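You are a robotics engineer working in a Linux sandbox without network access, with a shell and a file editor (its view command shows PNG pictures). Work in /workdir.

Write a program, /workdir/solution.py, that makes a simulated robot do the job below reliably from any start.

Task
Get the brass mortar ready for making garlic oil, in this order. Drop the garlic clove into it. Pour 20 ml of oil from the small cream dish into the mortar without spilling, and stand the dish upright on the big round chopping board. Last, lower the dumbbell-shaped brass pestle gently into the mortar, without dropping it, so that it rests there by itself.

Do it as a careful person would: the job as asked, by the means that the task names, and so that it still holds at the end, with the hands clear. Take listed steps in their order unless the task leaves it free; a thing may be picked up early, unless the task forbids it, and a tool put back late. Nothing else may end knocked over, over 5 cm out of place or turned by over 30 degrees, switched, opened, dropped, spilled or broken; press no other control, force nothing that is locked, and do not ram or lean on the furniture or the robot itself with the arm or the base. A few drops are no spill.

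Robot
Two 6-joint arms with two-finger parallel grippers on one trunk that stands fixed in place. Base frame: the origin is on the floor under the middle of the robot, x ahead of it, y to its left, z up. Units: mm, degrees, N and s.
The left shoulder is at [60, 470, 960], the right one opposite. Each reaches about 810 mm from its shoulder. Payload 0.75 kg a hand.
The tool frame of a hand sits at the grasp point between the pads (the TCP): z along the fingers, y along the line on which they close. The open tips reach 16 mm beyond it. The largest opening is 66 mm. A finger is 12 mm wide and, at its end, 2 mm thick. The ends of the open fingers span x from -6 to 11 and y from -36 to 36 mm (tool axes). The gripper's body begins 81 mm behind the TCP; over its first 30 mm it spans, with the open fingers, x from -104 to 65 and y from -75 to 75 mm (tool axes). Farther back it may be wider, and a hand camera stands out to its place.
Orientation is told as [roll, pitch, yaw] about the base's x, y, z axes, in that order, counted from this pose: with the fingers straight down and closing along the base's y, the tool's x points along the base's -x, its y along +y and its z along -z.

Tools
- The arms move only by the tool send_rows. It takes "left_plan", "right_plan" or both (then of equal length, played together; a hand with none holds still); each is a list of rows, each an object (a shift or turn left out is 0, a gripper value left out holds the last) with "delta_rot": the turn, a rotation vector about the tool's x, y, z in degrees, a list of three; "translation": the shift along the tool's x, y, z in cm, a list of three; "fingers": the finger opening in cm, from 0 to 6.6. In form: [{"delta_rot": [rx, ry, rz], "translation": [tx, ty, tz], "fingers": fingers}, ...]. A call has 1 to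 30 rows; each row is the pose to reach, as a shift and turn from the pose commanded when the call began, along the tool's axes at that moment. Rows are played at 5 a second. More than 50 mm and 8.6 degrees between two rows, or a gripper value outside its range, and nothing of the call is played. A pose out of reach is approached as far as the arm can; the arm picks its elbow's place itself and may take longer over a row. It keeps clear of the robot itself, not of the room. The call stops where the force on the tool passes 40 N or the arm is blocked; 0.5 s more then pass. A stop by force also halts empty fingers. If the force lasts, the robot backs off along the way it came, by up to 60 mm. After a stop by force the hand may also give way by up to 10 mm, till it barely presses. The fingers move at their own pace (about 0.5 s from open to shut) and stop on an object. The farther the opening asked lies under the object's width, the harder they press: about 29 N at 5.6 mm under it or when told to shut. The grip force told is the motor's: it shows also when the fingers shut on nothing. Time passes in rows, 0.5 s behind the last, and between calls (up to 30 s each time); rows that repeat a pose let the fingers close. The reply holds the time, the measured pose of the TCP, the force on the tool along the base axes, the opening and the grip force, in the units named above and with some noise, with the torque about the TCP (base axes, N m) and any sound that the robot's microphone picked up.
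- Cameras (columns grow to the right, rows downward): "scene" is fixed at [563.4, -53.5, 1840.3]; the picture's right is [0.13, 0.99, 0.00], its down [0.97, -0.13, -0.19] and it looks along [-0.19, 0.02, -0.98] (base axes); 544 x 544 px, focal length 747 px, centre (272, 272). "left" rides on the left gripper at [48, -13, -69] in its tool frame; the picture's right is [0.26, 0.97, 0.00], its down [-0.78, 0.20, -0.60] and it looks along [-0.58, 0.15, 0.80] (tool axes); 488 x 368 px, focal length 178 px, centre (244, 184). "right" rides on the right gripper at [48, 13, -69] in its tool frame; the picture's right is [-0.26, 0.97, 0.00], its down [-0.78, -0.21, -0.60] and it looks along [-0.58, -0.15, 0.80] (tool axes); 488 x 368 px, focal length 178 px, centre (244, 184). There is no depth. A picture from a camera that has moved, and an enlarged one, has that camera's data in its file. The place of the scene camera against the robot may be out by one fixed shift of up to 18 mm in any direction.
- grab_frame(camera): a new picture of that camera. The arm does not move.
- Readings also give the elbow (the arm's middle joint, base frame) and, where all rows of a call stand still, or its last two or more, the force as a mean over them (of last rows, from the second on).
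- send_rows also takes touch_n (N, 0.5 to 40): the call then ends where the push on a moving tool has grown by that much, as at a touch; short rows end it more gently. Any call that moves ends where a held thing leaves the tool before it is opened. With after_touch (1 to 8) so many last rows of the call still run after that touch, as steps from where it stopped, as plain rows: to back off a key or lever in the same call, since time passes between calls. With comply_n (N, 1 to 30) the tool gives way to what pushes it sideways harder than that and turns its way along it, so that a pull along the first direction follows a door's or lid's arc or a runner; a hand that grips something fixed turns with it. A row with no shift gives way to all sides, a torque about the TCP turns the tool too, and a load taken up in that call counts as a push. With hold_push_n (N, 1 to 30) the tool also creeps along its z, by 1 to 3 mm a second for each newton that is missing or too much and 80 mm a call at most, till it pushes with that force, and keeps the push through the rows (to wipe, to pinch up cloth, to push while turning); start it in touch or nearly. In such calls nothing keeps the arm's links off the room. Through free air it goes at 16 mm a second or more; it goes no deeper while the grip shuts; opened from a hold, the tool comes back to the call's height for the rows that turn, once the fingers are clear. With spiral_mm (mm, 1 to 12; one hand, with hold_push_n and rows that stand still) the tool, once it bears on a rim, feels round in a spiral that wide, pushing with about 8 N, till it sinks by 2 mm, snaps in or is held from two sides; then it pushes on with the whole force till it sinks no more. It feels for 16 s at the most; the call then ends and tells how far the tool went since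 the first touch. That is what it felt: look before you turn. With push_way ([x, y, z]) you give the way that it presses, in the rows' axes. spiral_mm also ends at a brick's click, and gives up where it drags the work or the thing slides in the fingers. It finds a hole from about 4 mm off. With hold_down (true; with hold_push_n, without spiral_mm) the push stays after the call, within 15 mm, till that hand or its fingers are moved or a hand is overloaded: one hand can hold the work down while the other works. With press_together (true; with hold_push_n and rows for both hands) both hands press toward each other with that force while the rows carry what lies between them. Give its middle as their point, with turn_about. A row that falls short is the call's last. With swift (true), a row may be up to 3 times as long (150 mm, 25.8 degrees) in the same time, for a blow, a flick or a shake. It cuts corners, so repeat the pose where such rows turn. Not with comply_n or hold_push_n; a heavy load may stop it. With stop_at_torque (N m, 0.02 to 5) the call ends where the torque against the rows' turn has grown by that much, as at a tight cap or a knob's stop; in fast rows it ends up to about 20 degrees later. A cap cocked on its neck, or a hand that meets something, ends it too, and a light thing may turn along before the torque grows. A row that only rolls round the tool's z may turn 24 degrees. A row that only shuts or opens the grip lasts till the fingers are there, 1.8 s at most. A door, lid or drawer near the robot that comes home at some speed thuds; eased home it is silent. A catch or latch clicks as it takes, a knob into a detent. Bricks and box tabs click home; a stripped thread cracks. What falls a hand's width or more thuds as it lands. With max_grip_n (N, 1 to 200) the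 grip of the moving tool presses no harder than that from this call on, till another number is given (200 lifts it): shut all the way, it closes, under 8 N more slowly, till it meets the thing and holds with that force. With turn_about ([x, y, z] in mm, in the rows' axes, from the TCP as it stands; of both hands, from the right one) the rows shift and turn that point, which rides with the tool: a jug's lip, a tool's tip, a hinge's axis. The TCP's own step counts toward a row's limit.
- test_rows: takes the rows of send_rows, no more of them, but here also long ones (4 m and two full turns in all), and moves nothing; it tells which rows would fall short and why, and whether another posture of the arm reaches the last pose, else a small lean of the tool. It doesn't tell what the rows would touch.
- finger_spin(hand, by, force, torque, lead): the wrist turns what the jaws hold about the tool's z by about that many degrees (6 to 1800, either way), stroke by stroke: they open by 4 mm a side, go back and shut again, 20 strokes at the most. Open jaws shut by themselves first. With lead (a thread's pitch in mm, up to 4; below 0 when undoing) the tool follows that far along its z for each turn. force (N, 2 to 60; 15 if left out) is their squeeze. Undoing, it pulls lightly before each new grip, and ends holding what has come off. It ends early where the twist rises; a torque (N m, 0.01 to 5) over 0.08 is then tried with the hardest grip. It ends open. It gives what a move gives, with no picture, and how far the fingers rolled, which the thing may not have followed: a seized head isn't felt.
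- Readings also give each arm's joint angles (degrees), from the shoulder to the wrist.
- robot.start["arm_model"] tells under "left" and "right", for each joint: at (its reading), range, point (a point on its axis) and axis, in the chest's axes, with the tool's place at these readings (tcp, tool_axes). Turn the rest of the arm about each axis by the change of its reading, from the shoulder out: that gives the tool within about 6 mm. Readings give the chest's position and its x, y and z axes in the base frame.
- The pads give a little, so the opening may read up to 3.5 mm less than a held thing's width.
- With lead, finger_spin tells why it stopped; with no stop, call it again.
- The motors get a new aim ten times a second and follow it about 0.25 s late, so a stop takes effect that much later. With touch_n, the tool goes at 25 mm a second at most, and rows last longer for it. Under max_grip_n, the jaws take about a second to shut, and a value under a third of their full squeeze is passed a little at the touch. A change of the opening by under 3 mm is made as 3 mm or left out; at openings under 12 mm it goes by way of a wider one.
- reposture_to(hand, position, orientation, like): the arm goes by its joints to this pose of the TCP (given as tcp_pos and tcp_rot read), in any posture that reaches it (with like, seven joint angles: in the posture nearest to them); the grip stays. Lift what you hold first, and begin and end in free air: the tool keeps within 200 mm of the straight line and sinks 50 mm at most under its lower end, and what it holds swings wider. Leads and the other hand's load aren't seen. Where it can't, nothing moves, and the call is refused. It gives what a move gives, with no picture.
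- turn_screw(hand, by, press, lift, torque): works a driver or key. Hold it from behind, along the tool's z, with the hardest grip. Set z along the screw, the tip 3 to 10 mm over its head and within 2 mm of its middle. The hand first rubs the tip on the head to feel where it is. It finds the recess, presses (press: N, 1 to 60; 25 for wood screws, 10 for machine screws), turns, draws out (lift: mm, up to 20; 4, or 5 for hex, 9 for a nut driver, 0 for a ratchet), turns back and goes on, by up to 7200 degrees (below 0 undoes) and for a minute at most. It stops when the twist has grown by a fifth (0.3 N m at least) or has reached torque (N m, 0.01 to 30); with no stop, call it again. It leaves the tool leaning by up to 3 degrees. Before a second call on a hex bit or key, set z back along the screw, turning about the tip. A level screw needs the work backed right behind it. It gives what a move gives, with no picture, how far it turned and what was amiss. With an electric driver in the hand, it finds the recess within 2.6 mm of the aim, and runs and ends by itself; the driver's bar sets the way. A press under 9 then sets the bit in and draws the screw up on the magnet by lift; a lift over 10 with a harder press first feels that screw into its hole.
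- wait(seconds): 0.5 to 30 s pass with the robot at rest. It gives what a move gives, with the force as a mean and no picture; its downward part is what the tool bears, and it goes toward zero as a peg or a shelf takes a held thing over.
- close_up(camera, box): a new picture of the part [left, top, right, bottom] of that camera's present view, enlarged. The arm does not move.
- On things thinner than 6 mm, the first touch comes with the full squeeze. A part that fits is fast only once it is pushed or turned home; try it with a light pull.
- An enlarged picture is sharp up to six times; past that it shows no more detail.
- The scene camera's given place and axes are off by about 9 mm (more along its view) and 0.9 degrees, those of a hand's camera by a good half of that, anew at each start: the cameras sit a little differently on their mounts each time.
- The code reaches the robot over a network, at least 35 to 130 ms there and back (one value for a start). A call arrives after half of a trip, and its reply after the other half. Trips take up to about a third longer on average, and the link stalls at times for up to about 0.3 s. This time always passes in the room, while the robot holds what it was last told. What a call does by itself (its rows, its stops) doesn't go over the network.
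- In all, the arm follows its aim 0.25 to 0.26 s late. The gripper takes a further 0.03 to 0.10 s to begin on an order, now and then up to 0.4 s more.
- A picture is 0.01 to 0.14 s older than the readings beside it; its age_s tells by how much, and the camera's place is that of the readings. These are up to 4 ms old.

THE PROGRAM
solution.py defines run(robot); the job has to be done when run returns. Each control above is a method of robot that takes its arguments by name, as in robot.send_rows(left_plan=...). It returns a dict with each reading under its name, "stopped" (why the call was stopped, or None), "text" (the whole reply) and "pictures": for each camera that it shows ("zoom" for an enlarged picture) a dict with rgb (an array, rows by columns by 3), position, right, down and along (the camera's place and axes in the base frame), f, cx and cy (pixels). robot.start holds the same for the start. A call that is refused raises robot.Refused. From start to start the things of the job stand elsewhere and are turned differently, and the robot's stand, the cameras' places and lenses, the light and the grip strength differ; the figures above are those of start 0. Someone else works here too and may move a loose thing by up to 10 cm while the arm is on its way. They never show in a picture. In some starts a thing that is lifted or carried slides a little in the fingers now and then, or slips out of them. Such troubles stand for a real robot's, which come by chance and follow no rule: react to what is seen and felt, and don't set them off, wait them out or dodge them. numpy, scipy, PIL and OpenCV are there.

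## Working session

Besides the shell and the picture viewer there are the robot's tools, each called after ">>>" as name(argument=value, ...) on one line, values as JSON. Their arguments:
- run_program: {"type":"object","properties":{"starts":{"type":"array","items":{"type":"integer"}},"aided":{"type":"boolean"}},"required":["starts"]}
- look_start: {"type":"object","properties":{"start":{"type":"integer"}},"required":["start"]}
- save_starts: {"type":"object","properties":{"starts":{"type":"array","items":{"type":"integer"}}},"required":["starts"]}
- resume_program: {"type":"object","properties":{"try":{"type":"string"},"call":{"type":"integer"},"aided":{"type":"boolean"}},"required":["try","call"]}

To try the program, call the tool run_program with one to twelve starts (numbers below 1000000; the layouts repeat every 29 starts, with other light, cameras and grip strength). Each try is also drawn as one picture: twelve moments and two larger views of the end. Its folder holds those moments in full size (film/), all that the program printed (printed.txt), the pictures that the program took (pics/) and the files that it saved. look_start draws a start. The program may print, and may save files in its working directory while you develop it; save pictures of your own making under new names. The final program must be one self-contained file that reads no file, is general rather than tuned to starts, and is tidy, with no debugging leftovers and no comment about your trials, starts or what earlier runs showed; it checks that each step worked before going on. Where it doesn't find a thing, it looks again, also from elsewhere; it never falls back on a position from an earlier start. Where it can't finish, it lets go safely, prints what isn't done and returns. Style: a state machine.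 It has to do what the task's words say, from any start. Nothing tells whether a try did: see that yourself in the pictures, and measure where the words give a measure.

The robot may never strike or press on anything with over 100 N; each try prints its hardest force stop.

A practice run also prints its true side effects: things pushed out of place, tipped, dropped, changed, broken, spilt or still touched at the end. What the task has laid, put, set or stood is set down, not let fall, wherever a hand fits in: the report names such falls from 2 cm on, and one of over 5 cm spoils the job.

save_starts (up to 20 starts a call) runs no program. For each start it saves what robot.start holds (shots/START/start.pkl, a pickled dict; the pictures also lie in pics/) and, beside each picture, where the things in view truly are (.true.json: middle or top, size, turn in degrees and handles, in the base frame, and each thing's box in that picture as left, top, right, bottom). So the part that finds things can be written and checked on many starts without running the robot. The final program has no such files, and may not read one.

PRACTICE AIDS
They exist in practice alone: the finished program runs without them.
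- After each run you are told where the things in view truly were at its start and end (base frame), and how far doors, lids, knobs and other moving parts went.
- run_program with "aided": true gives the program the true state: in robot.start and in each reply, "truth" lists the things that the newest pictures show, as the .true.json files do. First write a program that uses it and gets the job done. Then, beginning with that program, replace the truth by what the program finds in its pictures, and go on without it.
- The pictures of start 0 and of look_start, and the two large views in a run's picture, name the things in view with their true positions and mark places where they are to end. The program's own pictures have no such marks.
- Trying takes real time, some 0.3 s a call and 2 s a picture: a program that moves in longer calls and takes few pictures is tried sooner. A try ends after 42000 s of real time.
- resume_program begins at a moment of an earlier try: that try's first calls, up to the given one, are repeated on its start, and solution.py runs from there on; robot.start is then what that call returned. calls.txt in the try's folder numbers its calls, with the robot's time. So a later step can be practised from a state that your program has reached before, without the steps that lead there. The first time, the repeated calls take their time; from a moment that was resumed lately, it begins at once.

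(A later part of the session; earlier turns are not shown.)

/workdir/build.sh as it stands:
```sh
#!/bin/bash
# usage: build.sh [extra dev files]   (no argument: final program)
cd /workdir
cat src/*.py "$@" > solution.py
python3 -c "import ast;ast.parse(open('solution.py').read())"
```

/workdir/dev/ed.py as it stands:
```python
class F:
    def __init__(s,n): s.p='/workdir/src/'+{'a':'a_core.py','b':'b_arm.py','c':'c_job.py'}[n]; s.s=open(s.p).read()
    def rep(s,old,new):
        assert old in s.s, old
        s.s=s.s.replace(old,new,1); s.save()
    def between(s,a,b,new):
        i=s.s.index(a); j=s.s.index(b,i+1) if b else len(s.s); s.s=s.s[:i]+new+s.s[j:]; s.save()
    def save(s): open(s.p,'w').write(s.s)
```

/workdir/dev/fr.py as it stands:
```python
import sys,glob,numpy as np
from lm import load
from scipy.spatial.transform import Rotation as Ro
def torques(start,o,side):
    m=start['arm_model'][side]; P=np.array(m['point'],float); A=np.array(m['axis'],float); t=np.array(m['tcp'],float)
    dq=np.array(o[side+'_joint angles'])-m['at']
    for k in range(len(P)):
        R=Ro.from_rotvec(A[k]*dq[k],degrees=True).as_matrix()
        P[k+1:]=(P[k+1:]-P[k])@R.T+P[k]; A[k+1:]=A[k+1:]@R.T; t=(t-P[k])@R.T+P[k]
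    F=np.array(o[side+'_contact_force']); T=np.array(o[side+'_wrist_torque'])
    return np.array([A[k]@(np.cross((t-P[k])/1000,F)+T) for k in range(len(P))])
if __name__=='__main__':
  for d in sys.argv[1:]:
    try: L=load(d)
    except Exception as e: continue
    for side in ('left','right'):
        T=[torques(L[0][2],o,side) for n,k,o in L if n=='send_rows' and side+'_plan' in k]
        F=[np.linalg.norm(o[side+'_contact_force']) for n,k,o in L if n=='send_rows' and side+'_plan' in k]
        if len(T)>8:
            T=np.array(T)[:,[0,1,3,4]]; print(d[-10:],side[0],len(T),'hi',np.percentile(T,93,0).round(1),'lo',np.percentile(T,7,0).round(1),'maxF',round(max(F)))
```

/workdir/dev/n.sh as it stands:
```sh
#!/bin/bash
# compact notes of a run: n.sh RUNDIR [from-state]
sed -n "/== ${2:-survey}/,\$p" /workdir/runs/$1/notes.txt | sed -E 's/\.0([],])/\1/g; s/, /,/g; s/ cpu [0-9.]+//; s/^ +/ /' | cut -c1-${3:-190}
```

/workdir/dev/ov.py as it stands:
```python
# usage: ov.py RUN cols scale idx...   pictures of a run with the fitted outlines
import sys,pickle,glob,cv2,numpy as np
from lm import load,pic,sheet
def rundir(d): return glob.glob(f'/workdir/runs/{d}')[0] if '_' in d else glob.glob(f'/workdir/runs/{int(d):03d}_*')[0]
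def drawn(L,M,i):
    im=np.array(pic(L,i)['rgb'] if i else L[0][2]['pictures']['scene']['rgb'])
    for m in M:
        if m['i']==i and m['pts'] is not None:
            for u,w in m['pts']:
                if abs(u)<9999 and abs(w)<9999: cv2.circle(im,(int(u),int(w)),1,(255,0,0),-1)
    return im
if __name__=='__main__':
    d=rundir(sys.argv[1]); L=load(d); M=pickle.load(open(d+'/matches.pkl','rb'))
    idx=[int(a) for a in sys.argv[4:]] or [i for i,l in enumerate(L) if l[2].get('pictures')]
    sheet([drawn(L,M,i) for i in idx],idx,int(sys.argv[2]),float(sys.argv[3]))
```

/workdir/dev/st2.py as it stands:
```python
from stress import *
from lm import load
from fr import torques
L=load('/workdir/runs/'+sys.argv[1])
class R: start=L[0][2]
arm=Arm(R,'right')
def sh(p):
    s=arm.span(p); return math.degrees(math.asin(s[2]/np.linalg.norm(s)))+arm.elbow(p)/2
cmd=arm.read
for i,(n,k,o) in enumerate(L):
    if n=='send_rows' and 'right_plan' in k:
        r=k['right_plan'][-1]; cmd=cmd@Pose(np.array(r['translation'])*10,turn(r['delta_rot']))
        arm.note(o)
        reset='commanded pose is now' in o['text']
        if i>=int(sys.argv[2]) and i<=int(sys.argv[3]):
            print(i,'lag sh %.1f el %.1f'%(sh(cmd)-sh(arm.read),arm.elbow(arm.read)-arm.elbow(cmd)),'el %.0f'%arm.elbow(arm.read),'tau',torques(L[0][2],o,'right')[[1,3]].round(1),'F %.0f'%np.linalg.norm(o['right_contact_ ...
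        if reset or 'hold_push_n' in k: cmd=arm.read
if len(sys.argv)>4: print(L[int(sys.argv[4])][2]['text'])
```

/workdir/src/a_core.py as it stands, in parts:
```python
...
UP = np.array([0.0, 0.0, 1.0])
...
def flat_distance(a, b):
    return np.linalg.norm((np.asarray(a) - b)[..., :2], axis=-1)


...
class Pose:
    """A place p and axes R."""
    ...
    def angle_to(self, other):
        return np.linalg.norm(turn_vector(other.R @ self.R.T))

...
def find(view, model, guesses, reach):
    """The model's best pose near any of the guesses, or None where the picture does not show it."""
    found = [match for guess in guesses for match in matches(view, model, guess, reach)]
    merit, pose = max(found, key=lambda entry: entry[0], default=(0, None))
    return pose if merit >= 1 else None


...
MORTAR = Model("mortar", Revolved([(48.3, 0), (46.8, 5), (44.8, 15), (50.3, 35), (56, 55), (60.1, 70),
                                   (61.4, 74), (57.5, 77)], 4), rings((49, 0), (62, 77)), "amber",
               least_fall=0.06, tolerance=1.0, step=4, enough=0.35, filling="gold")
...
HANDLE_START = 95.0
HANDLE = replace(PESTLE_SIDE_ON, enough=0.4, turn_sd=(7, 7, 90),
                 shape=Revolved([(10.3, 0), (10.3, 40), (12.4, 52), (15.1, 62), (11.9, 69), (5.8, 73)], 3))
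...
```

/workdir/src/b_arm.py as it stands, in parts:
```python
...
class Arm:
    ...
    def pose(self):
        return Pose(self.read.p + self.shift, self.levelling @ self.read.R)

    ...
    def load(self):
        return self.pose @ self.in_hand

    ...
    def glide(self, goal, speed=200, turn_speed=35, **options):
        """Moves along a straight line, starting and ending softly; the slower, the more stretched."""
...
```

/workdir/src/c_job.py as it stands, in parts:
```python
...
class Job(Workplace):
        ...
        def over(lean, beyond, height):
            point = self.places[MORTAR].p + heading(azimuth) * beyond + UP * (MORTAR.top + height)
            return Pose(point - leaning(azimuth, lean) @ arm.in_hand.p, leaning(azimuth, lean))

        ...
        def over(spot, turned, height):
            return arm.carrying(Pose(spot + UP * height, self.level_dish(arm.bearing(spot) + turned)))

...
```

```bash
cd /workdir/dev; cat > e43.py <<'EOF'
from ed import F
b=F('b')
b.rep('''        """Moves to the goal and, given a tolerance, takes up what the soft joints leave over."""''',
'''        """Moves to the goal. Given a tolerance, it takes up what the soft joints leave over,
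        but does not go on pushing where the hand will not sink."""''')
b.rep('''            if max(np.linalg.norm(goal.p - self.pose.p), self.pose.angle_to(goal)) < tolerance:
                break
            self.glide(goal, speed=50, turn_speed=12)
''','''            before = self.pose
            if max(np.linalg.norm(goal.p - before.p), before.angle_to(goal)) < tolerance:
                break
            self.glide(goal, speed=50, turn_speed=12)
            if goal.p[2] + 2 < before.p[2] < self.pose.p[2] + 0.4:
                break
''')
b.rep('step / 35), speed=60)','step / 22), speed=50)')
c=F('c')
c.rep('FINGER_MIDDLE + [0, 0, 11]','FINGER_MIDDLE + [0, 0, 13.5]')
c.rep('''        return any(find(view, HANDLE, [mortar @ foot @ Pose(UP * HANDLE_START)], 21) for foot in feet)
''','''        handles = (find(view, HANDLE, [mortar @ foot @ Pose(UP * HANDLE_START)], 21) for foot in feet)
        return any(handle and flat_distance(handle.p, mortar.p) < MORTAR.radius + 10 for handle in handles)
''')
EOF
python3 e43.py; cd ..; ./build.sh dev/inject.py dev/trace.py
```

```text
(no output)
```

>>> run_program(starts=[6,3,35,17417], aided=true)

```text
start 6: the program ran to its end; ended at 282 s after 188 calls; force stops 6, the hardest at 40 N; side effects: none; picture: runs/023_start6/film.png
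truly, at the start (base frame, mm): garlic clove middle [483.0, 165.0, 874.0], turned -88.0 degrees; brass mortar middle [545.0, 45.0, 905.0], turned -90.0 degrees; oil dish middle [534.0, -119.0, 867.0], turned 103.0 degrees; chopping board middle [585.0, 135.0, 858.0], turned -90.0 degrees; pestle middle [655.0, -100.0, 934.0], turned -90.0 degrees; dish rag middle [479.0, -296.0, 868.0], its own corners [[519.0, -229.0, 854.0], [484.0, -316.0, 853.0], [414.0, -348.0, 826.0], [410.0, -204.0, 844.0]], 32% lying open; chilli squeeze bottle middle [505.0, -398.0, 955.0], turned -90.0 degrees
truly, at the end (base frame, mm): garlic clove middle [563.0, 58.0, 890.0], turned 100.0 degrees; brass mortar middle [545.0, 45.0, 905.0], turned -90.0 degrees; oil dish middle [445.0, 121.0, 883.0], turned 142.0 degrees; chopping board middle [585.0, 135.0, 858.0], turned -90.0 degrees; pestle middle [654.0, -99.0, 934.0], turned -89.0 degrees; water jug middle [695.0, -372.0, 1015.0], turned -90.0 degrees; dish rag middle [479.0, -296.0, 868.0], its own corners [[519.0, -229.0, 854.0], [484.0, -316.0, 853.0], [414.0, -348.0, 826.0], [410.0, -204.0, 844.0]], 32% lying open; chilli squeeze bottle middle [505.0, -398.0, 955.0], turned -90.0 degrees; carrier bag middle [846.0, 80.0, 1236.0], turned -90.0 degrees; carrier bag middle [856.0, 153.0, 1229.0], turned -77.0 degrees
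truly, parts that move: cabinet drawer slides from 0 (shut) to 260 (open) mm: 0 at the start, 0 to 0 on the way, 0 at the end; tall cabinet door turns from 0 (shut) to 88 (open) degrees: 0 at the start, 0 to 0 on the way, 0 at the end; freezer door turns from 0 (shut) to 110 (open) degrees: 0 at the start, 0 to 0 on the way, 0 at the end
scenario none
Could not lower the pestle into the mortar: the right arm met too much force or was blocked.
Could not lower the pestle into the mortar: the right arm met too much force or was blocked.
Could not lower the pestle into the mortar: the right arm met too much force or was blocked.
Could not lower the pestle into the mortar: the right arm met too much force or was blocked.
Could not lower the pestle into the mortar: the right arm met too much force or was blocked.
Could not lower the pestle into the mortar: the right arm met too much force or was blocked.
Not done: lower the pestle into the mortar; see the pestle rest in the mortar.

start 3: the program ran to its end; ended at 357 s after 272 calls; force stops 0; side effects: none; picture: runs/023_start3/film.png
truly, at the start (base frame, mm): garlic clove middle [483.0, 115.0, 874.0], turned -88.0 degrees; brass mortar middle [545.0, -5.0, 905.0], turned -90.0 degrees; oil dish middle [594.0, -273.0, 867.0], turned 174.0 degrees; chopping board middle [585.0, 85.0, 858.0], turned -90.0 degrees; pestle middle [655.0, -150.0, 934.0], turned -90.0 degrees; dish rag middle [479.0, -346.0, 868.0], its own corners [[519.0, -279.0, 854.0], [484.0, -366.0, 853.0], [414.0, -398.0, 826.0], [410.0, -254.0, 844.0]], 32% lying open
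truly, at the end (base frame, mm): garlic clove middle [573.0, -1.0, 891.0], turned 89.0 degrees; brass mortar middle [562.0, -23.0, 905.0], turned -88.0 degrees; oil dish middle [490.0, 90.0, 883.0], turned -139.0 degrees; chopping board middle [586.0, 82.0, 858.0], turned -89.0 degrees; pestle middle [557.0, -33.0, 966.0], turned -77.0 degrees; chilli squeeze bottle middle [505.0, -448.0, 955.0], turned -90.0 degrees; dish rag middle [479.0, -346.0, 868.0], its own corners [[519.0, -279.0, 854.0], [484.0, -366.0, 853.0], [414.0, -398.0, 826.0], [410.0, -254.0, 844.0]], 32% lying open; spice jar middle [442.0, -640.0, 1278.0], turned -132.0 degrees; water jug middle [695.0, -422.0, 1015.0], turned -90.0 degrees; freezer door middle [337.0, -765.0, 1005.0], turned to 0.0 degrees (shut 0.0, open 110.0)
truly, parts that move: cabinet drawer slides from 0 (shut) to 260 (open) mm: 0 at the start, 0 to 0 on the way, 0 at the end; tall cabinet door turns from 0 (shut) to 88 (open) degrees: 0 at the start, 0 to 0 on the way, 0 at the end; freezer door turns from 0 (shut) to 110 (open) degrees: 0 at the start, 0 to 0 on the way, 0 at the end
scenario drop
Could not drop the clove into the mortar: the clove is not in the fingers.
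Could not see the clove in the mortar: the clove is not in the mortar.
Could not lower the pestle into the mortar: the pestle is not in the fingers.
Could not see the pestle rest in the mortar: the pestle is not in the mortar.
Done: the mortar holds the clove, 23.2 ml of oil and the pestle.

start 35: the program ran to its end; ended at 303 s after 208 calls; force stops 6, the hardest at 40 N; side effects: none; picture: runs/023_start35/film.png
truly, at the start (base frame, mm): garlic clove middle [483.0, 165.0, 874.0], turned -88.0 degrees; brass mortar middle [545.0, 45.0, 905.0], turned -90.0 degrees; oil dish middle [534.0, -119.0, 867.0], turned 104.0 degrees; chopping board middle [585.0, 135.0, 858.0], turned -90.0 degrees; pestle middle [655.0, -100.0, 934.0], turned -90.0 degrees; dish rag middle [479.0, -296.0, 868.0], its own corners [[519.0, -229.0, 854.0], [484.0, -316.0, 853.0], [414.0, -348.0, 826.0], [410.0, -204.0, 844.0]], 32% lying open; chilli squeeze bottle middle [505.0, -398.0, 955.0], turned -90.0 degrees
truly, at the end (base frame, mm): garlic clove middle [524.0, 56.0, 890.0], turned 108.0 degrees; brass mortar middle [545.0, 45.0, 905.0], turned -90.0 degrees; oil dish middle [444.0, 125.0, 883.0], turned 136.0 degrees; chopping board middle [585.0, 135.0, 858.0], turned -90.0 degrees; pestle middle [653.0, -100.0, 934.0], turned -90.0 degrees; dish rag middle [479.0, -296.0, 868.0], its own corners [[519.0, -229.0, 854.0], [484.0, -316.0, 853.0], [414.0, -348.0, 826.0], [410.0, -204.0, 844.0]], 32% lying open; water jug middle [695.0, -372.0, 1015.0], turned -90.0 degrees; chilli squeeze bottle middle [505.0, -398.0, 955.0], turned -90.0 degrees; carrier bag middle [846.0, 80.0, 1236.0], turned -90.0 degrees; carrier bag middle [856.0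, 153.0, 1229.0], turned -77.0 degrees; bag clip middle [661.0, -100.0, 1473.0], turned -90.0 degrees; pill box middle [678.0, -16.0, 1475.0], turned -90.0 degrees
truly, parts that move: cabinet drawer slides from 0 (shut) to 260 (open) mm: 0 at the start, 0 to 0 on the way, 0 at the end; tall cabinet door turns from 0 (shut) to 88 (open) degrees: 0 at the start, 0 to 0 on the way, 0 at the end
scenario none
Could not lower the pestle into the mortar: the right arm met too much force or was blocked.
Could not lower the pestle into the mortar: the right arm met too much force or was blocked.
Could not lower the pestle into the mortar: the right arm met too much force or was blocked.
Could not lower the pestle into the mortar: the right arm met too much force or was blocked.
Could not lower the pestle into the mortar: the right arm met too much force or was blocked.
Could not lower the pestle into the mortar: the right arm met too much force or was blocked.
Not done: lower the pestle into the mortar; see the pestle rest in the mortar.

start 17417: the program ran to its end; ended at 240 s after 188 calls; force stops 0; side effects: none; picture: runs/023_start17417/film.png
truly, at the start (base frame, mm): garlic clove middle [483.0, 115.0, 874.0], turned -88.0 degrees; brass mortar middle [545.0, -5.0, 905.0], turned -90.0 degrees; oil dish middle [563.0, -174.0, 867.0], turned -11.0 degrees; chopping board middle [585.0, 85.0, 858.0], turned -90.0 degrees; pestle middle [655.0, -150.0, 934.0], turned -90.0 degrees; dish rag middle [479.0, -346.0, 868.0], its own corners [[519.0, -279.0, 854.0], [484.0, -366.0, 853.0], [414.0, -398.0, 826.0], [410.0, -254.0, 844.0]], 32% lying open
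truly, at the end (base frame, mm): garlic clove middle [534.0, -29.0, 891.0], turned 178.0 degrees; brass mortar middle [545.0, -5.0, 905.0], turned -90.0 degrees; oil dish middle [464.0, 104.0, 883.0], turned 25.0 degrees; chopping board middle [585.0, 85.0, 858.0], turned -90.0 degrees; pestle middle [555.0, 9.0, 966.0], turned -74.0 degrees; chilli squeeze bottle middle [505.0, -448.0, 955.0], turned -90.0 degrees; spice jar middle [463.0, -578.0, 1280.0], turned -118.0 degrees; dish rag middle [479.0, -346.0, 868.0], its own corners [[519.0, -279.0, 854.0], [484.0, -366.0, 853.0], [414.0, -398.0, 826.0], [410.0, -254.0, 844.0]], 32% lying open; water jug middle [695.0, -422.0, 1015.0], turned -90.0 degrees; freezer door middle [337.0, -765.0, 1005.0], turned to 0.0 degrees (shut 0.0, open 110.0); sink scraper middle [628.0, 396.0, 859.0], turned -88.0 degrees
truly, parts that move: cabinet drawer slides from 0 (shut) to 260 (open) mm: 0 at the start, 0 to 0 on the way, 0 at the end; tall cabinet door turns from 0 (shut) to 88 (open) degrees: 0 at the start, 0 to 0 on the way, 0 at the end; freezer door turns from 0 (shut) to 110 (open) degrees: 0 at the start, 0 to 0 on the way, 0 at the end
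scenario none
Done: the mortar holds the clove, 18.7 ml of oil and the pestle.
```

```bash
cd /workdir/dev; for s in 6 35; do python3 st2.py 023_start$s 140 230 | grep -B3 -A14 "max_grip_n': 7" | cut -c1-100; ./n.sh 023_start$s set_pestle 230 | grep '#.* r n' | head -9 | cut -d'>' -f2 | sed 's/(right hand).*//' ; echo; done
```

```text
150 lag sh -0.0 el 0.7 el 45 tau [-0.6  3.5] F 24 [2.3 0.6 5.9]  {}
152 lag sh 0.3 el 0.1 el 45 tau [-2.7 -2.8] F 7 [ 1.7 -2.1  4.9]  {}
153 lag sh 0.6 el -0.2 el 45 tau [-1.8 -2.5] F 8 [ 2.  -3.1  6.8]  {}
155 lag sh 0.6 el 0.3 el 46 tau [0.1 2.6] F 16 [ 2.6 -1.2 10.9]  {'max_grip_n': 7}
156 lag sh 0.6 el 0.3 el 46 tau [-0.2  1. ] F 7 [ 2.4 -1.  10.9]  {'max_grip_n': 200}
159 lag sh 4.0 el 0.7 el 46 tau [8.8 4.3] F 15 [ 2.7 -1.6 56.1]  {}
160 lag sh 7.2 el 0.8 el 45 tau [-0.3 -0.5] F 2 [-0.5 -4.5 96.6] RESET {}
163 lag sh 3.2 el 0.9 el 45 tau [10.   4.1] F 19 [ 1.3  0.3 46.9]  {}
164 lag sh 6.3 el 1.1 el 44 tau [-0.1  0.6] F 4 [-1.3 -2.  86.6] RESET {}
167 lag sh 3.1 el 0.7 el 44 tau [8.8 1.9] F 26 [-0.   0.8 44.7]  {}
168 lag sh 6.2 el 0.9 el 44 tau [ 0.3 -0.7] F 5 [-2.3 -1.5 84.8] RESET {}
171 lag sh 3.2 el 0.7 el 43 tau [8.5 3.1] F 19 [ 0.2 -0.5 44.6]  {}
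172 lag sh 6.3 el 1.2 el 43 tau [2.3 4.6] F 20 [-2.7 -2.2 87.6] RESET {}
175 lag sh 3.0 el 1.1 el 43 tau [9.6 4.8] F 16 [-0.4 -0.5 43.9]  {}
176 lag sh 6.0 el 1.9 el 43 tau [-1.1 -1.4] F 4 [-3.  -3.  84.3] RESET {}
179 lag sh 3.2 el 0.8 el 43 tau [8.7 2.9] F 20 [-0.1 -0.7 45.3]  {}
180 lag sh 6.1 el 1.3 el 42 tau [ 0.3 -0.9] F 6 [-3.3 -2.2 86.1] RESET {}
183 lag sh 0.5 el 0.2 el 43 tau [ 0.9 -0.9] F 10 [-0.2  1.3  7.1]  {}
 [655,-95.1,955.5] [10.2,-58,42.7] F [6.5,3.1,-12.7] op 21.6 21.9 q [25,46,57,50,33,-56]  t 213.4 TRUE [655,-99,935] 1
 [655.5,-94.1,960.2] [10.5,-58.4,42.6] F [1.2,1,0.1] op 21.6 21.7 q [25,46,56,50,33,-55] stopped in row 7 
 [654.8,-94.3,958.6] [11.1,-57.9,41.9] F [12.1,5.1,-14.3] op 21.6 22.0 q [25,46,56,50,33,-54]  t 218.7 TRUE [655,-99,938] 1
 [655.2,-93.5,964.1] [11.6,-58.3,41.6] F [-4,-1.3,-0.2] op 21.6 21.7 q [25,46,56,50,34,-54] stopped in row 12 
 [655.6,-94.3,964.7] [11.6,-58,41.3] F [20.3,9.5,-12.2] op 21.6 21.6 q [25,46,55,49,34,-53]  t 226.4 TRUE [655,-98,945] 1
 [655.6,-93.8,969.8] [12.2,-58.1,40.9] F [5,1.8,-0.5] op 21.6 22.0 q [25,46,55,49,34,-52] stopped in row 15 
 [655.5,-93.5,970.5] [12.9,-57.9,40.1] F [12,7.3,-12.2] op 21.6 21.7 q [25,46,55,48,35,-51]  t 235.5 TRUE [655,-97,951] 2
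 [655.7,-93.5,972.7] [12.4,-57.9,40.6] F [-18.2,-7.9,-3.9] op 21.6 21.5 q [25,46,54,48,35,-51] stopped in row 7 
 [656,-93.3,974.1] [12.8,-58.2,40.1] F [6.7,4.2,-13.9] op 21.6 20.8 q [25,46,54,48,35,-51]  t 243.0 TRUE [655,-97,954] 2

168 lag sh -0.1 el 1.0 el 49 tau [-0.5  3.7] F 23 [ 3.5 -1.3  7.3]  {}
169 lag sh 0.3 el 0.2 el 47 tau [-0.4  3.8] F 24 [ 1.7 -0.6  6.6]  {}
171 lag sh 0.3 el 0.1 el 47 tau [-0.8  2.4] F 18 [0.6 0.1 4.9]  {}
173 lag sh 0.4 el -0.0 el 47 tau [-2.2 -0.2] F 7 [ 1.  -0.6  6. ]  {'max_grip_n': 7}
174 lag sh 0.5 el -0.1 el 47 tau [-1.8  0.7] F 11 [ 0.7 -0.7  6.2]  {'max_grip_n': 200}
177 lag sh 3.7 el 0.6 el 47 tau [8.9 4.8] F 14 [ 0.7 -0.8 52.1]  {}
178 lag sh 6.9 el 0.7 el 46 tau [15.5  4.9] F 37 [-2.4 -3.6 92.1]  {}
179 lag sh 10.0 el 1.4 el 46 tau [0.5 0.8] F 3 [ -8.1  -6.5 134.8] RESET {}
182 lag sh 3.0 el 0.9 el 46 tau [8.8 2.5] F 22 [-0.1  1.2 44.3]  {}
183 lag sh 6.1 el 0.9 el 45 tau [16.5  5.4] F 38 [-3.8 -2.2 81.9]  {}
184 lag sh 9.0 el 1.4 el 44 tau [ 0.5 -0.2] F 3 [ -9.1  -5.2 122.6] RESET {}
187 lag sh 3.1 el 0.7 el 44 tau [9.3 5.5] F 14 [-0.4 -0.1 44.9]  {}
188 lag sh 5.9 el 1.7 el 44 tau [-0.2 -1. ] F 6 [-4.6 -0.8 84.4] RESET {}
191 lag sh 3.0 el 0.7 el 43 tau [8.3 2. ] F 23 [-1.  -0.4 43.8]  {}
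192 lag sh 5.9 el 0.8 el 42 tau [-0.6 -1.3] F 6 [-5.5 -3.  80.2] RESET {}
195 lag sh 3.0 el 1.0 el 42 tau [8.9 3.7] F 17 [-1.4 -0.3 44. ]  {}
196 lag sh 5.7 el 1.0 el 41 tau [ 0.4 -0. ] F 2 [-6.2 -4.3 78.7] RESET {}
199 lag sh 3.1 el 0.7 el 40 tau [10.5  5.9] F 16 [-2.  -0.9 44.3]  {}
 [666,-108.8,961.4] [1.3,-59.4,10] F [4,2.9,-12.9] op 21.4 24.0 q [37,45,58,-49,29,59]  t 227.6 TRUE [655,-100,934] 0
 [666.3,-107.7,966.5] [1.1,-59.8,9.8] F [23.5,18,-22.1] op 21.4 23.0 q [37,45,57,-49,30,59]  t 229.6 TRUE [656,-99,940] 1
 [666.7,-108.1,968.7] [1,-60,9.7] F [-2.4,-1.9,-1] op 21.4 23.2 q [37,45,57,-49,30,60] stopped in row 2 
 [666.7,-109.1,969.7] [0.7,-59.9,9.6] F [14.7,11.5,-12] op 21.4 23.7 q [37,45,57,-49,31,59]  t 233.6 TRUE [656,-100,943] 1
 [667.7,-107.1,977.3] [0.4,-60.6,9.8] F [24.8,18.3,-22.9] op 21.4 23.6 q [37,45,56,-49,31,59]  t 236.6 TRUE [657,-99,951] 2
 [668,-107.2,981.5] [0.5,-60.7,9.5] F [2.5,1.1,-0.8] op 21.4 23.4 q [37,45,55,-49,32,59] stopped in row 4 
 [667.6,-107.3,981.9] [-0.1,-60.4,9.8] F [2.2,1.6,-13.5] op 21.4 23.5 q [37,45,55,-48,33,58]  t 242.6 TRUE [657,-99,955] 2
 [668.3,-108.5,987.5] [-0.2,-61.1,9.5] F [5,2.6,0.4] op 21.4 23.5 q [37,44,55,-49,33,59] stopped in row 14 
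 [668.1,-108.5,989] [-0.8,-60.9,10] F [16.6,12.8,-10.6] op 21.4 23.7 q [38,44,54,-49,34,58]  t 251.2 TRUE [658,-100,962] 2
```

```bash
cd /workdir; python3 - <<'EOF'
import pickle
L=pickle.load(open('runs/023_start3/log.pkl','rb'))
last={}
for i,(n,k,o) in enumerate(L):
    for t in o.get('truth') or []:
        if t['name'] in('brass mortar','chopping board') and last.get(t['name'])!=t['centre']:
            print(i,t['name'],t['centre']); last[t['name']]=t['centre']
EOF
grep -n '^==\|^!!\|OIL\|INJECT' runs/023_start3/notes.txt | cut -c1-80 | tr '\n' ';'
```

```text
0 brass mortar [545.0, -5.0, 905.0]
0 chopping board [585.0, 85.0, 858.0]
56 brass mortar [547.0, -7.0, 905.0]
57 brass mortar [551.0, -12.0, 905.0]
59 brass mortar [559.0, -21.0, 905.0]
59 chopping board [585.0, 84.0, 858.0]
61 brass mortar [562.0, -23.0, 905.0]
61 chopping board [586.0, 82.0, 858.0]
2:== survey;16:== pick_clove;37:== drop_clove;38:INJECT drop clove;44:!! the clove is not in the fingers;47:== check_clove;55:!! the clove is not in the mortar;56:== pick_clove;83:== drop_clove;95:== check_clove;101:== pick_dish;124:== pour;138:OIL 54.06 poured before 0.0 bias 0.0;152:OIL 47.64 poured before 0.0 bias 0.0;167:OIL 39.33 poured before 6.1 bias 2.96;182:OIL 29.69 poured before 14.0 bias 3.96;183:== set_dish;200:== check_dish;203:== pick_pestle;224:== set_pestle;232:INJECT drop pestle;239:!! the pestle is not in the fingers;242:== check_pestle;253:!! the pestle is not in the mortar;254:== pick_pestle;277:== set_pestle;300:== check_pestle;
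```

```bash
cd /workdir; ls runs/023_start35/film; ./dev/n.sh 023_start3 pick_clove 165 | sed -n '41,70p'; cd dev; python3 ov.py 023_start35 2 1 175 172
```

```text
00_0s.png
01_1s.png
02_21s.png
03_40s.png
04_63s.png
05_87s.png
06_114s.png
07_137s.png
08_176s.png
09_209s.png
10_261s.png
11_303s.png
== pick_clove
 ? #45 clove reach 178.0 merit [1.17,1.09,0.71,0.64,0.63] [541,73.2,874.6] moved [-41.4,-9.7,24.5] tilt 0.0
 ? #46 clove reach 12 merit [0.18,0.15] [547.1,59.5,874.7] moved [6.1,-13.7,0.1] tilt 0.01
 ? #47 clove reach 12 merit [0.88,0.18,0.02] [728.1,-19.3,874.6] moved [0.1,1,-0] tilt 0.07
 ? #48 clove reach 12 merit [0.48,0.22,0.13] [693.4,-62.1,875.1] moved [16.7,3.4,0.4] tilt 0.29
 ? #49 clove reach 178.0 merit [1.61] [465.2,37.2,874.5] moved [-117.2,-45.7,24.4] tilt 0.2
 ? #50 clove reach 12 merit [1.72] [465.4,38.1,874.4] moved [0.2,0.9,-0.1] tilt 0.32
 #51 l n30 d [-176.6,-149.1,219.6] -> [445.2,100.6,985.5] [0.6,-17.7,-87.6] F [-15.3,12.6,-4.4] op 66.0 0.1 q [39,27,67,13,74,-51]  t 61.7
 #52 l n9 d [-31,20.3,33.3] -> [466.9,62.1,964.5] [1,-17.3,-97.2] F [-18.4,15.6,-5.2] op 66.0 0.0 q [40,40,49,14,81,-58]  t 64.2
 cal left [-7.19,0.86,2.79] 0.9
 ? #54 clove reach 30 merit [1.69] [465.3,37.8,874.8] moved [-0.1,-0.3,0.2] tilt 0.02
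 ? #55 clove reach 12 merit [1.39] [467,37.7,875.1] moved [1.8,-0.1,0.3] tilt 0.01
 #56 l n6 d [-1.3,2.2,49.2] -> [468,46.6,931] [0.8,-18.2,-97.3] F [-13.3,14,9.3] op 49.1 0.0 q [41,43,50,15,76,-58]  t 66.6
 #57 l n2 d [3.5,-0.1,12.6] -> [468.1,43.6,919.8] [0.7,-17.9,-96.8] F [-8.4,9.2,11.9] op 49.1 0.0 q [42,44,50,15,75,-58]  t 67.5
 ? #58 clove reach 12 merit [1.23] [467.9,38.8,874.6] moved [0.8,1.1,-0.5] tilt 0.26
 #59 l n4 d [5.6,0.1,31.1] -> [466.5,38.6,888.1] [0.9,-17.6,-110.6] F [-22.5,20,9.2] op 50.4 1.1 q [41,50,46,16,77,-72]  t 69.2
 ? #60 clove reach 12 merit [1.75] [467.5,32.7,872.7] moved [-0.3,-6.1,-2] tilt 0.92
 #61 l n6 d [-3.9,2.7,3] -> [476.2,40.2,888.1] [0.1,-17.9,-86.3] F [11,-2.4,20.9] op 50.6 2.7 q [42,46,53,13,68,-48]  t 71.2
 #62 l n2 d [-5.5,-9.1,3.5] -> [475.7,39.7,888.2] [0.7,-17.8,-85.3] F [15.8,-0.9,22] op 49.9 0.1 q [42,45,54,12,67,-47]  t 72.2
 #63 l n2 d [-4.9,-8.7,3.3] -> [471.7,35.5,888.4] [0.5,-17.6,-85] F [-8.8,20.7,12.4] op 49.3 0.1 q [43,45,54,12,68,-46]  t 73.1
 #64 l n1 d [-1.1,-4.4,2.3] -> [469.6,33.3,888.5] [0.2,-17.9,-85.3] F [7,6.1,17.7] op 49.1 0.0 q [43,46,54,13,68,-46]  t 73.9
 #65 l n1 d [0.8,-2.1,1.9] -> [468.6,32.3,888.3] [0.1,-18.1,-85.5] F [-2.9,15,14.1] op 48.8 0.2 q [43,46,54,13,68,-46]  t 74.7
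 ? #66 clove reach 12 merit [1.4] [469.7,31.2,872.6] moved [2.1,-1.6,-0] tilt 0.13
 #67 l n2 d [0,0,0] -> [458.4,26.2,887.8] [-1,-17.8,-86] F [-2.9,11.8,16.8] op 18.9 4.6 q [44,46,54,14,68,-46]  t 79.2
 #68 l n12 d [-27.5,-1.5,-85.7] -> [448.3,18.4,954.3] [-3,-16.5,-86.5] F [-14.6,16,-4.1] op 19.1 4.8 q [45,47,39,13,84,-42]  t 82.2
 #69 l n5 d [0.2,9.3,-25.1] -> [457.1,24,962.3] [-2.2,-16.7,-85.6] F [-8.7,8.5,-7] op 19.1 5.5 q [44,47,37,13,85,-42]  t 83.8
 #70 l n3 d [-2.4,0.9,-15.5] -> [458.1,26.7,967.5] [-1.6,-17,-85.8] F [10.2,-11.8,-2.3] op 19.1 5.2 q [44,46,38,12,84,-42]  t 85.0
== drop_clove
 #71 l n30 d [-7.1,36.7,-54.5] -> [497.8,41,1025.9] [-3,-50.4,-42.2] F [17.3,-14.6,1.3] op 19.1 4.5 q [44,22,81,4,27,-2]  t 91.8
 ? #72 mortar reach 30 merit [2.4] [564.1,-18,868.4] moved [22,-11.7,2.3] tilt 0.27
```

View /workdir/runs/023_start35/film.png

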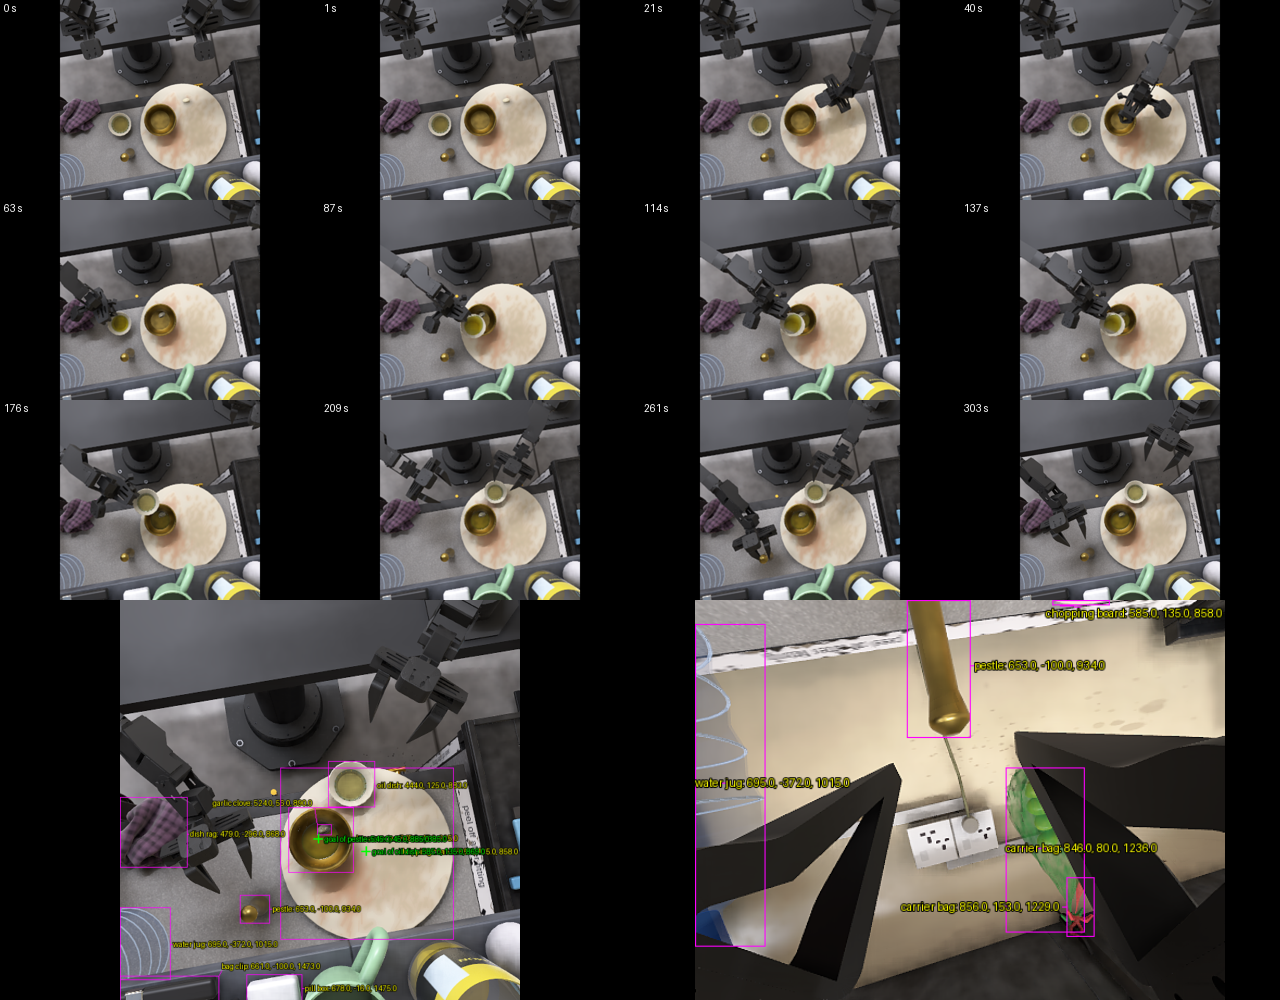

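```bash
cd /workdir; ls; wc -l src/*; cat src/b_arm.py
```

```text
build.sh
dev
pics
runs
shots
solution.py
src
start0
  581 src/a_core.py
  228 src/b_arm.py
  583 src/c_job.py
 1392 total


# ------------------------------------------------------------------------- cameras and arms

FULL_OPENING, FULL_GRIP = 66.0, 200
FINGER_MIDDLE = np.array([3.0, 0.0, 0.0])
ROW_TIME = 0.2
HELD_OPENINGS = {CLOVE: (9, 36), DISH: (0.8, 12), PESTLE: (12, 40)}
HAND_BODY = np.vstack([grid([-40, 0, 40], steps(75, 25), [-81, -111]),
                       grid([-104, -72], steps(30, 30), [-81, -111]),
                       grid([65], steps(30, 30), [-60, -90]),
                       grid([-35, 35], [-35, 35], [-150, -200])])


class Setback(Exception):
    """A step did not come off; it may be tried again."""


class Camera:
    """The scene camera; shift takes what it sees into the frame of the hands."""

    def __init__(self, robot, name, mount=Pose()):
        self.robot, self.name = robot, name
        self.lens = View(robot.start["pictures"][name], mount.inverse())
        self.shift = np.zeros(3)

    def picture(self, points):
        """A new picture, enlarged on the points (in the frame of the mount) if there are any."""
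        if points is None:
            return self.robot.grab_frame(camera=self.name)["pictures"][self.name]
        size = self.lens.size
        pixels = np.clip(self.lens.pixels(points - self.shift), 0, size)
        low, high = pixels.min(0), pixels.max(0)
        half = np.clip(np.max((high - low) / size), 1 / 6, 1) * size / 2
        middle = np.clip((low + high) / 2, half, size - half)
        box = [int(value) for value in np.concatenate([middle - half, middle + half])]
        return self.robot.close_up(camera=self.name, box=box)["pictures"]["zoom"]

    def view(self, points=None):
        return View(self.picture(points), Pose(self.shift))


class Arm:
    """One arm with its camera and its load. Poses are those read, set level by what is seen."""

    def __init__(self, robot, side):
        self.robot, self.side = robot, side
        model = robot.start["arm_model"][side]
        shoulder, elbow, wrist = (np.array(model["point"][k]) for k in (1, 3, 5))
        self.shoulder = shoulder + robot.start["chest position"]
        self.upper_arm, self.forearm, self.hand = np.linalg.norm(
            [elbow - shoulder, wrist - elbow, model["tcp"] - wrist], axis=1)
        self.levelling, self.shift = np.eye(3), np.zeros(3)
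        self.note(robot.start)
        self.camera, self.camera_trust = Camera(robot, side, self.read), 0.0
        self.held, self.in_hand, self.taken_at = None, None, None
        self.pace = 1.0

    def note(self, reply):
        def reading(name):
            return reply[f"{self.side}_{name}"]
        axes = Rotation.from_euler("xyz", reading("tcp_rot"), degrees=True).as_matrix() @ FINGERS_DOWN
        self.read = Pose(reading("tcp_pos"), axes)
        self.opening = reading("opening")
        self.stopped = reply["stopped"]

    @property
    def pose(self):
        return Pose(self.read.p + self.shift, self.levelling @ self.read.R)

    @property
    def load(self):
        return self.pose @ self.in_hand

    def carrying(self, pose):
        """The hand's pose that puts its load at this pose."""
        return pose @ self.in_hand.inverse()

    def bearing(self, point):
        return azimuth_of(point - self.shoulder)

    def post(self, inward, distance, height):
        """A pose with the fingers nearly down, placed from the shoulder; inward is in degrees."""
        azimuth = -math.copysign(inward, self.shoulder[1])
        return Pose(self.shoulder + heading(azimuth) * distance + UP * height, leaning(azimuth, 18))

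    def swung(self, pose, rise):
        """The pose raised from the shoulder alone, where a far-reaching arm feels least friction."""
        out = pose.p - self.shoulder
        return pose.turned(turn(unit(np.cross(out, UP)) * math.degrees(rise / np.linalg.norm(out))), self.shoulder)

    def span(self, pose):
        """From the shoulder to the wrist."""
        return pose.p - self.hand * pose.axis - self.shoulder

    def elbow(self, pose):
        """The angle by which the elbow is bent."""
        square = np.sum(self.span(pose) ** 2) - self.upper_arm ** 2 - self.forearm ** 2
        return math.degrees(math.acos(np.clip(square / (2 * self.upper_arm * self.forearm), -1, 1)))

    def ease(self, pose):
        """The room, in about degrees, before the arm is stretched out or its wrist gets awkward."""
        span, elbow = self.span(pose), self.elbow(pose)
        stretch = (self.upper_arm + self.forearm - np.linalg.norm(span) - 12) / 3
        hinge = unit(np.cross(UP, span))
        forearm = turn(hinge * elbow / 2) @ span
        wrist_hinge = unit(np.cross(forearm, pose.axis))
        bend = angle_between(forearm, pose.axis)
        return min(stretch, bend - 12, 122 - bend, 100 - angle_between(hinge, wrist_hinge),
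                   (160 - angle_between(wrist_hinge, pose.R[:, 1])) / 2)

    def play(self, path, fingers=None, **options):
        """Runs through the poses, five a second, unless the robot stops."""
        for first in range(0, len(path), 30):
            origin = path[first - 1] if first else self.pose
            rows = [{"translation": ((pose.p - origin.p) @ self.read.R / 10).tolist(),
                     "delta_rot": turn_vector(origin.R.T @ pose.R).tolist()}
                    for pose in path[first:first + 30]]
            if fingers is not None:
                rows[0]["fingers"] = fingers / 10
            self.note(self.robot.send_rows(**{f"{self.side}_plan": rows}, **options))
            if self.stopped:
                return

    def glide(self, goal, speed=200, turn_speed=35, **options):
        """Moves along a straight line, starting and ending softly; the slower, the more stretched."""
        start = self.pose
        elbows = sorted(map(self.elbow, (start, goal)))
        time = max(np.linalg.norm(goal.p - start.p) / speed, start.angle_to(goal) / turn_speed,
                   (elbows[1] - elbows[0]) / np.interp(elbows[0], (45, 90), (12, 45)))
        count = max(1, math.ceil(1.5 * time / self.pace / ROW_TIME))
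        shares = np.arange(1, count + 1) / count
        self.play([start.toward(goal, share) for share in shares ** 2 * (3 - 2 * shares)], **options)
        self.check_hold()
        if self.stopped:
            self.pace = max(self.pace * 0.6, 0.3)
            raise Setback(f"the {self.side} arm met too much force or was blocked")

    def go(self, goal, tolerance=None, **options):
        """Moves to the goal. Given a tolerance, it takes up what the soft joints leave over,
        but does not go on pushing where the hand will not sink."""
        if self.ease(goal) < -4:
            raise Setback(f"the {self.side} arm cannot reach there")
        self.glide(goal, **options)
        for _ in range(4 if tolerance else 0):
            before = self.pose
            if max(np.linalg.norm(goal.p - before.p), before.angle_to(goal)) < tolerance:
                break
            self.glide(goal, speed=50, turn_speed=12)
            if goal.p[2] + 2 < before.p[2] < self.pose.p[2] + 0.4:
                break
        if np.linalg.norm(goal.p - self.pose.p) > 40:
            raise Setback(f"the {self.side} hand did not get where it was sent")

    def lift(self, rise):
        """Swings the hand up in short steps, the elbow just pushing along."""
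        height = self.pose.p[2] + rise
        for _ in range(8):
            step = min(height - self.pose.p[2], 45)
            if step < 10:
                return
            self.glide(self.swung(self.pose, step).shifted(unit(self.span(self.pose)) * step / 22), speed=50)
        raise Setback(f"the {self.side} hand does not rise")

    def touch_down(self):
        """Lets the load sink slowly till it bears on something and sinks no more."""
        for rows in [18] + [9] * 10:
            height = self.pose.p[2]
            self.play([self.pose] * rows, hold_push_n=2.3, push_way=(-self.pose.R[2]).tolist())
            self.check_hold()
            if rows < 18 and height - self.pose.p[2] < 1.0:
                return
        raise Setback(f"the {self.held.name} has not come to rest on anything")

    def fingers(self, opening, **options):
        self.play([self.pose] * 2, fingers=opening, **options)

    def grasp(self, model, pose, *forces):
        """Shuts the fingers on a thing with one force after another."""
        self.held, self.in_hand, self.taken_at = model, self.pose.inverse() @ pose, pose
        for force in forces:
            self.fingers(0, max_grip_n=force)
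        self.check_hold()

    def release(self, opening):
        self.fingers(opening, max_grip_n=FULL_GRIP)
        self.held = None

    def check_hold(self):
        """It is a setback unless the fingers stand as far apart as a load should keep them."""
        least, most = HELD_OPENINGS.get(self.held, (-math.inf, math.inf))
        if not least < self.opening < most:
            name = self.held.name
            self.release(min(self.opening + 25, FULL_OPENING))
            raise Setback(f"the {name} is not in the fingers")

    def wait(self, seconds):
        self.note(self.robot.wait(seconds=seconds))
        self.check_hold()

    def view(self, points=None, with_load=False):
        """A picture by the hand's camera, enlarged on the points if any, less fingers and load."""
        picture = self.camera.picture(None if points is None else self.pose.inner(points))
        view = View(picture, self.pose @ Pose(self.camera.shift) @ self.read.inverse())
        for hull in finger_hulls(self.opening):
            view.mask(self.pose.outer(hull))
        if self.held and not with_load:
            view.mask(self.load.outer(self.held.hull))
        return view

    def level(self, seen):
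        """Takes a thing that was seen askew to be upright; gives its pose after that."""
        correction = aligning(seen.axis, UP)
        self.levelling = correction @ self.levelling
        return seen.turned(correction, self.pose.p)

    def calibrate(self):
        """Finds how the camera sits on the hand from where the open fingertips show."""
        tips = fingertips(self.opening)
        model = Model("fingers", tips, tips.points, "dark", least_fall=0.08, tolerance=0.4, step=1,
                      enough=0.5, shift_sd=(40, 40, 40), turn_sd=(0.01, 0.01, 0.01))
        view = View(self.camera.picture(model.hull * 1.25), self.read.inverse())
        sight = unit(np.array([3, 0, 16]) - view.eye)
        shifts = grid(steps(9, 1), steps(9, 1), steps(21, 1.5)) @ aligning(UP, sight).T
        start = Pose(shifts[np.argmax(likeness(view, model, Pose(), shifts))])
        fit = refine(view, model, start, (2, 1.5, 1, 1, 0.7), start)
        if fit.agreement > max(self.camera_trust, model.enough):
            self.camera.shift, self.camera_trust = -fit.pose.p, fit.agreement
```

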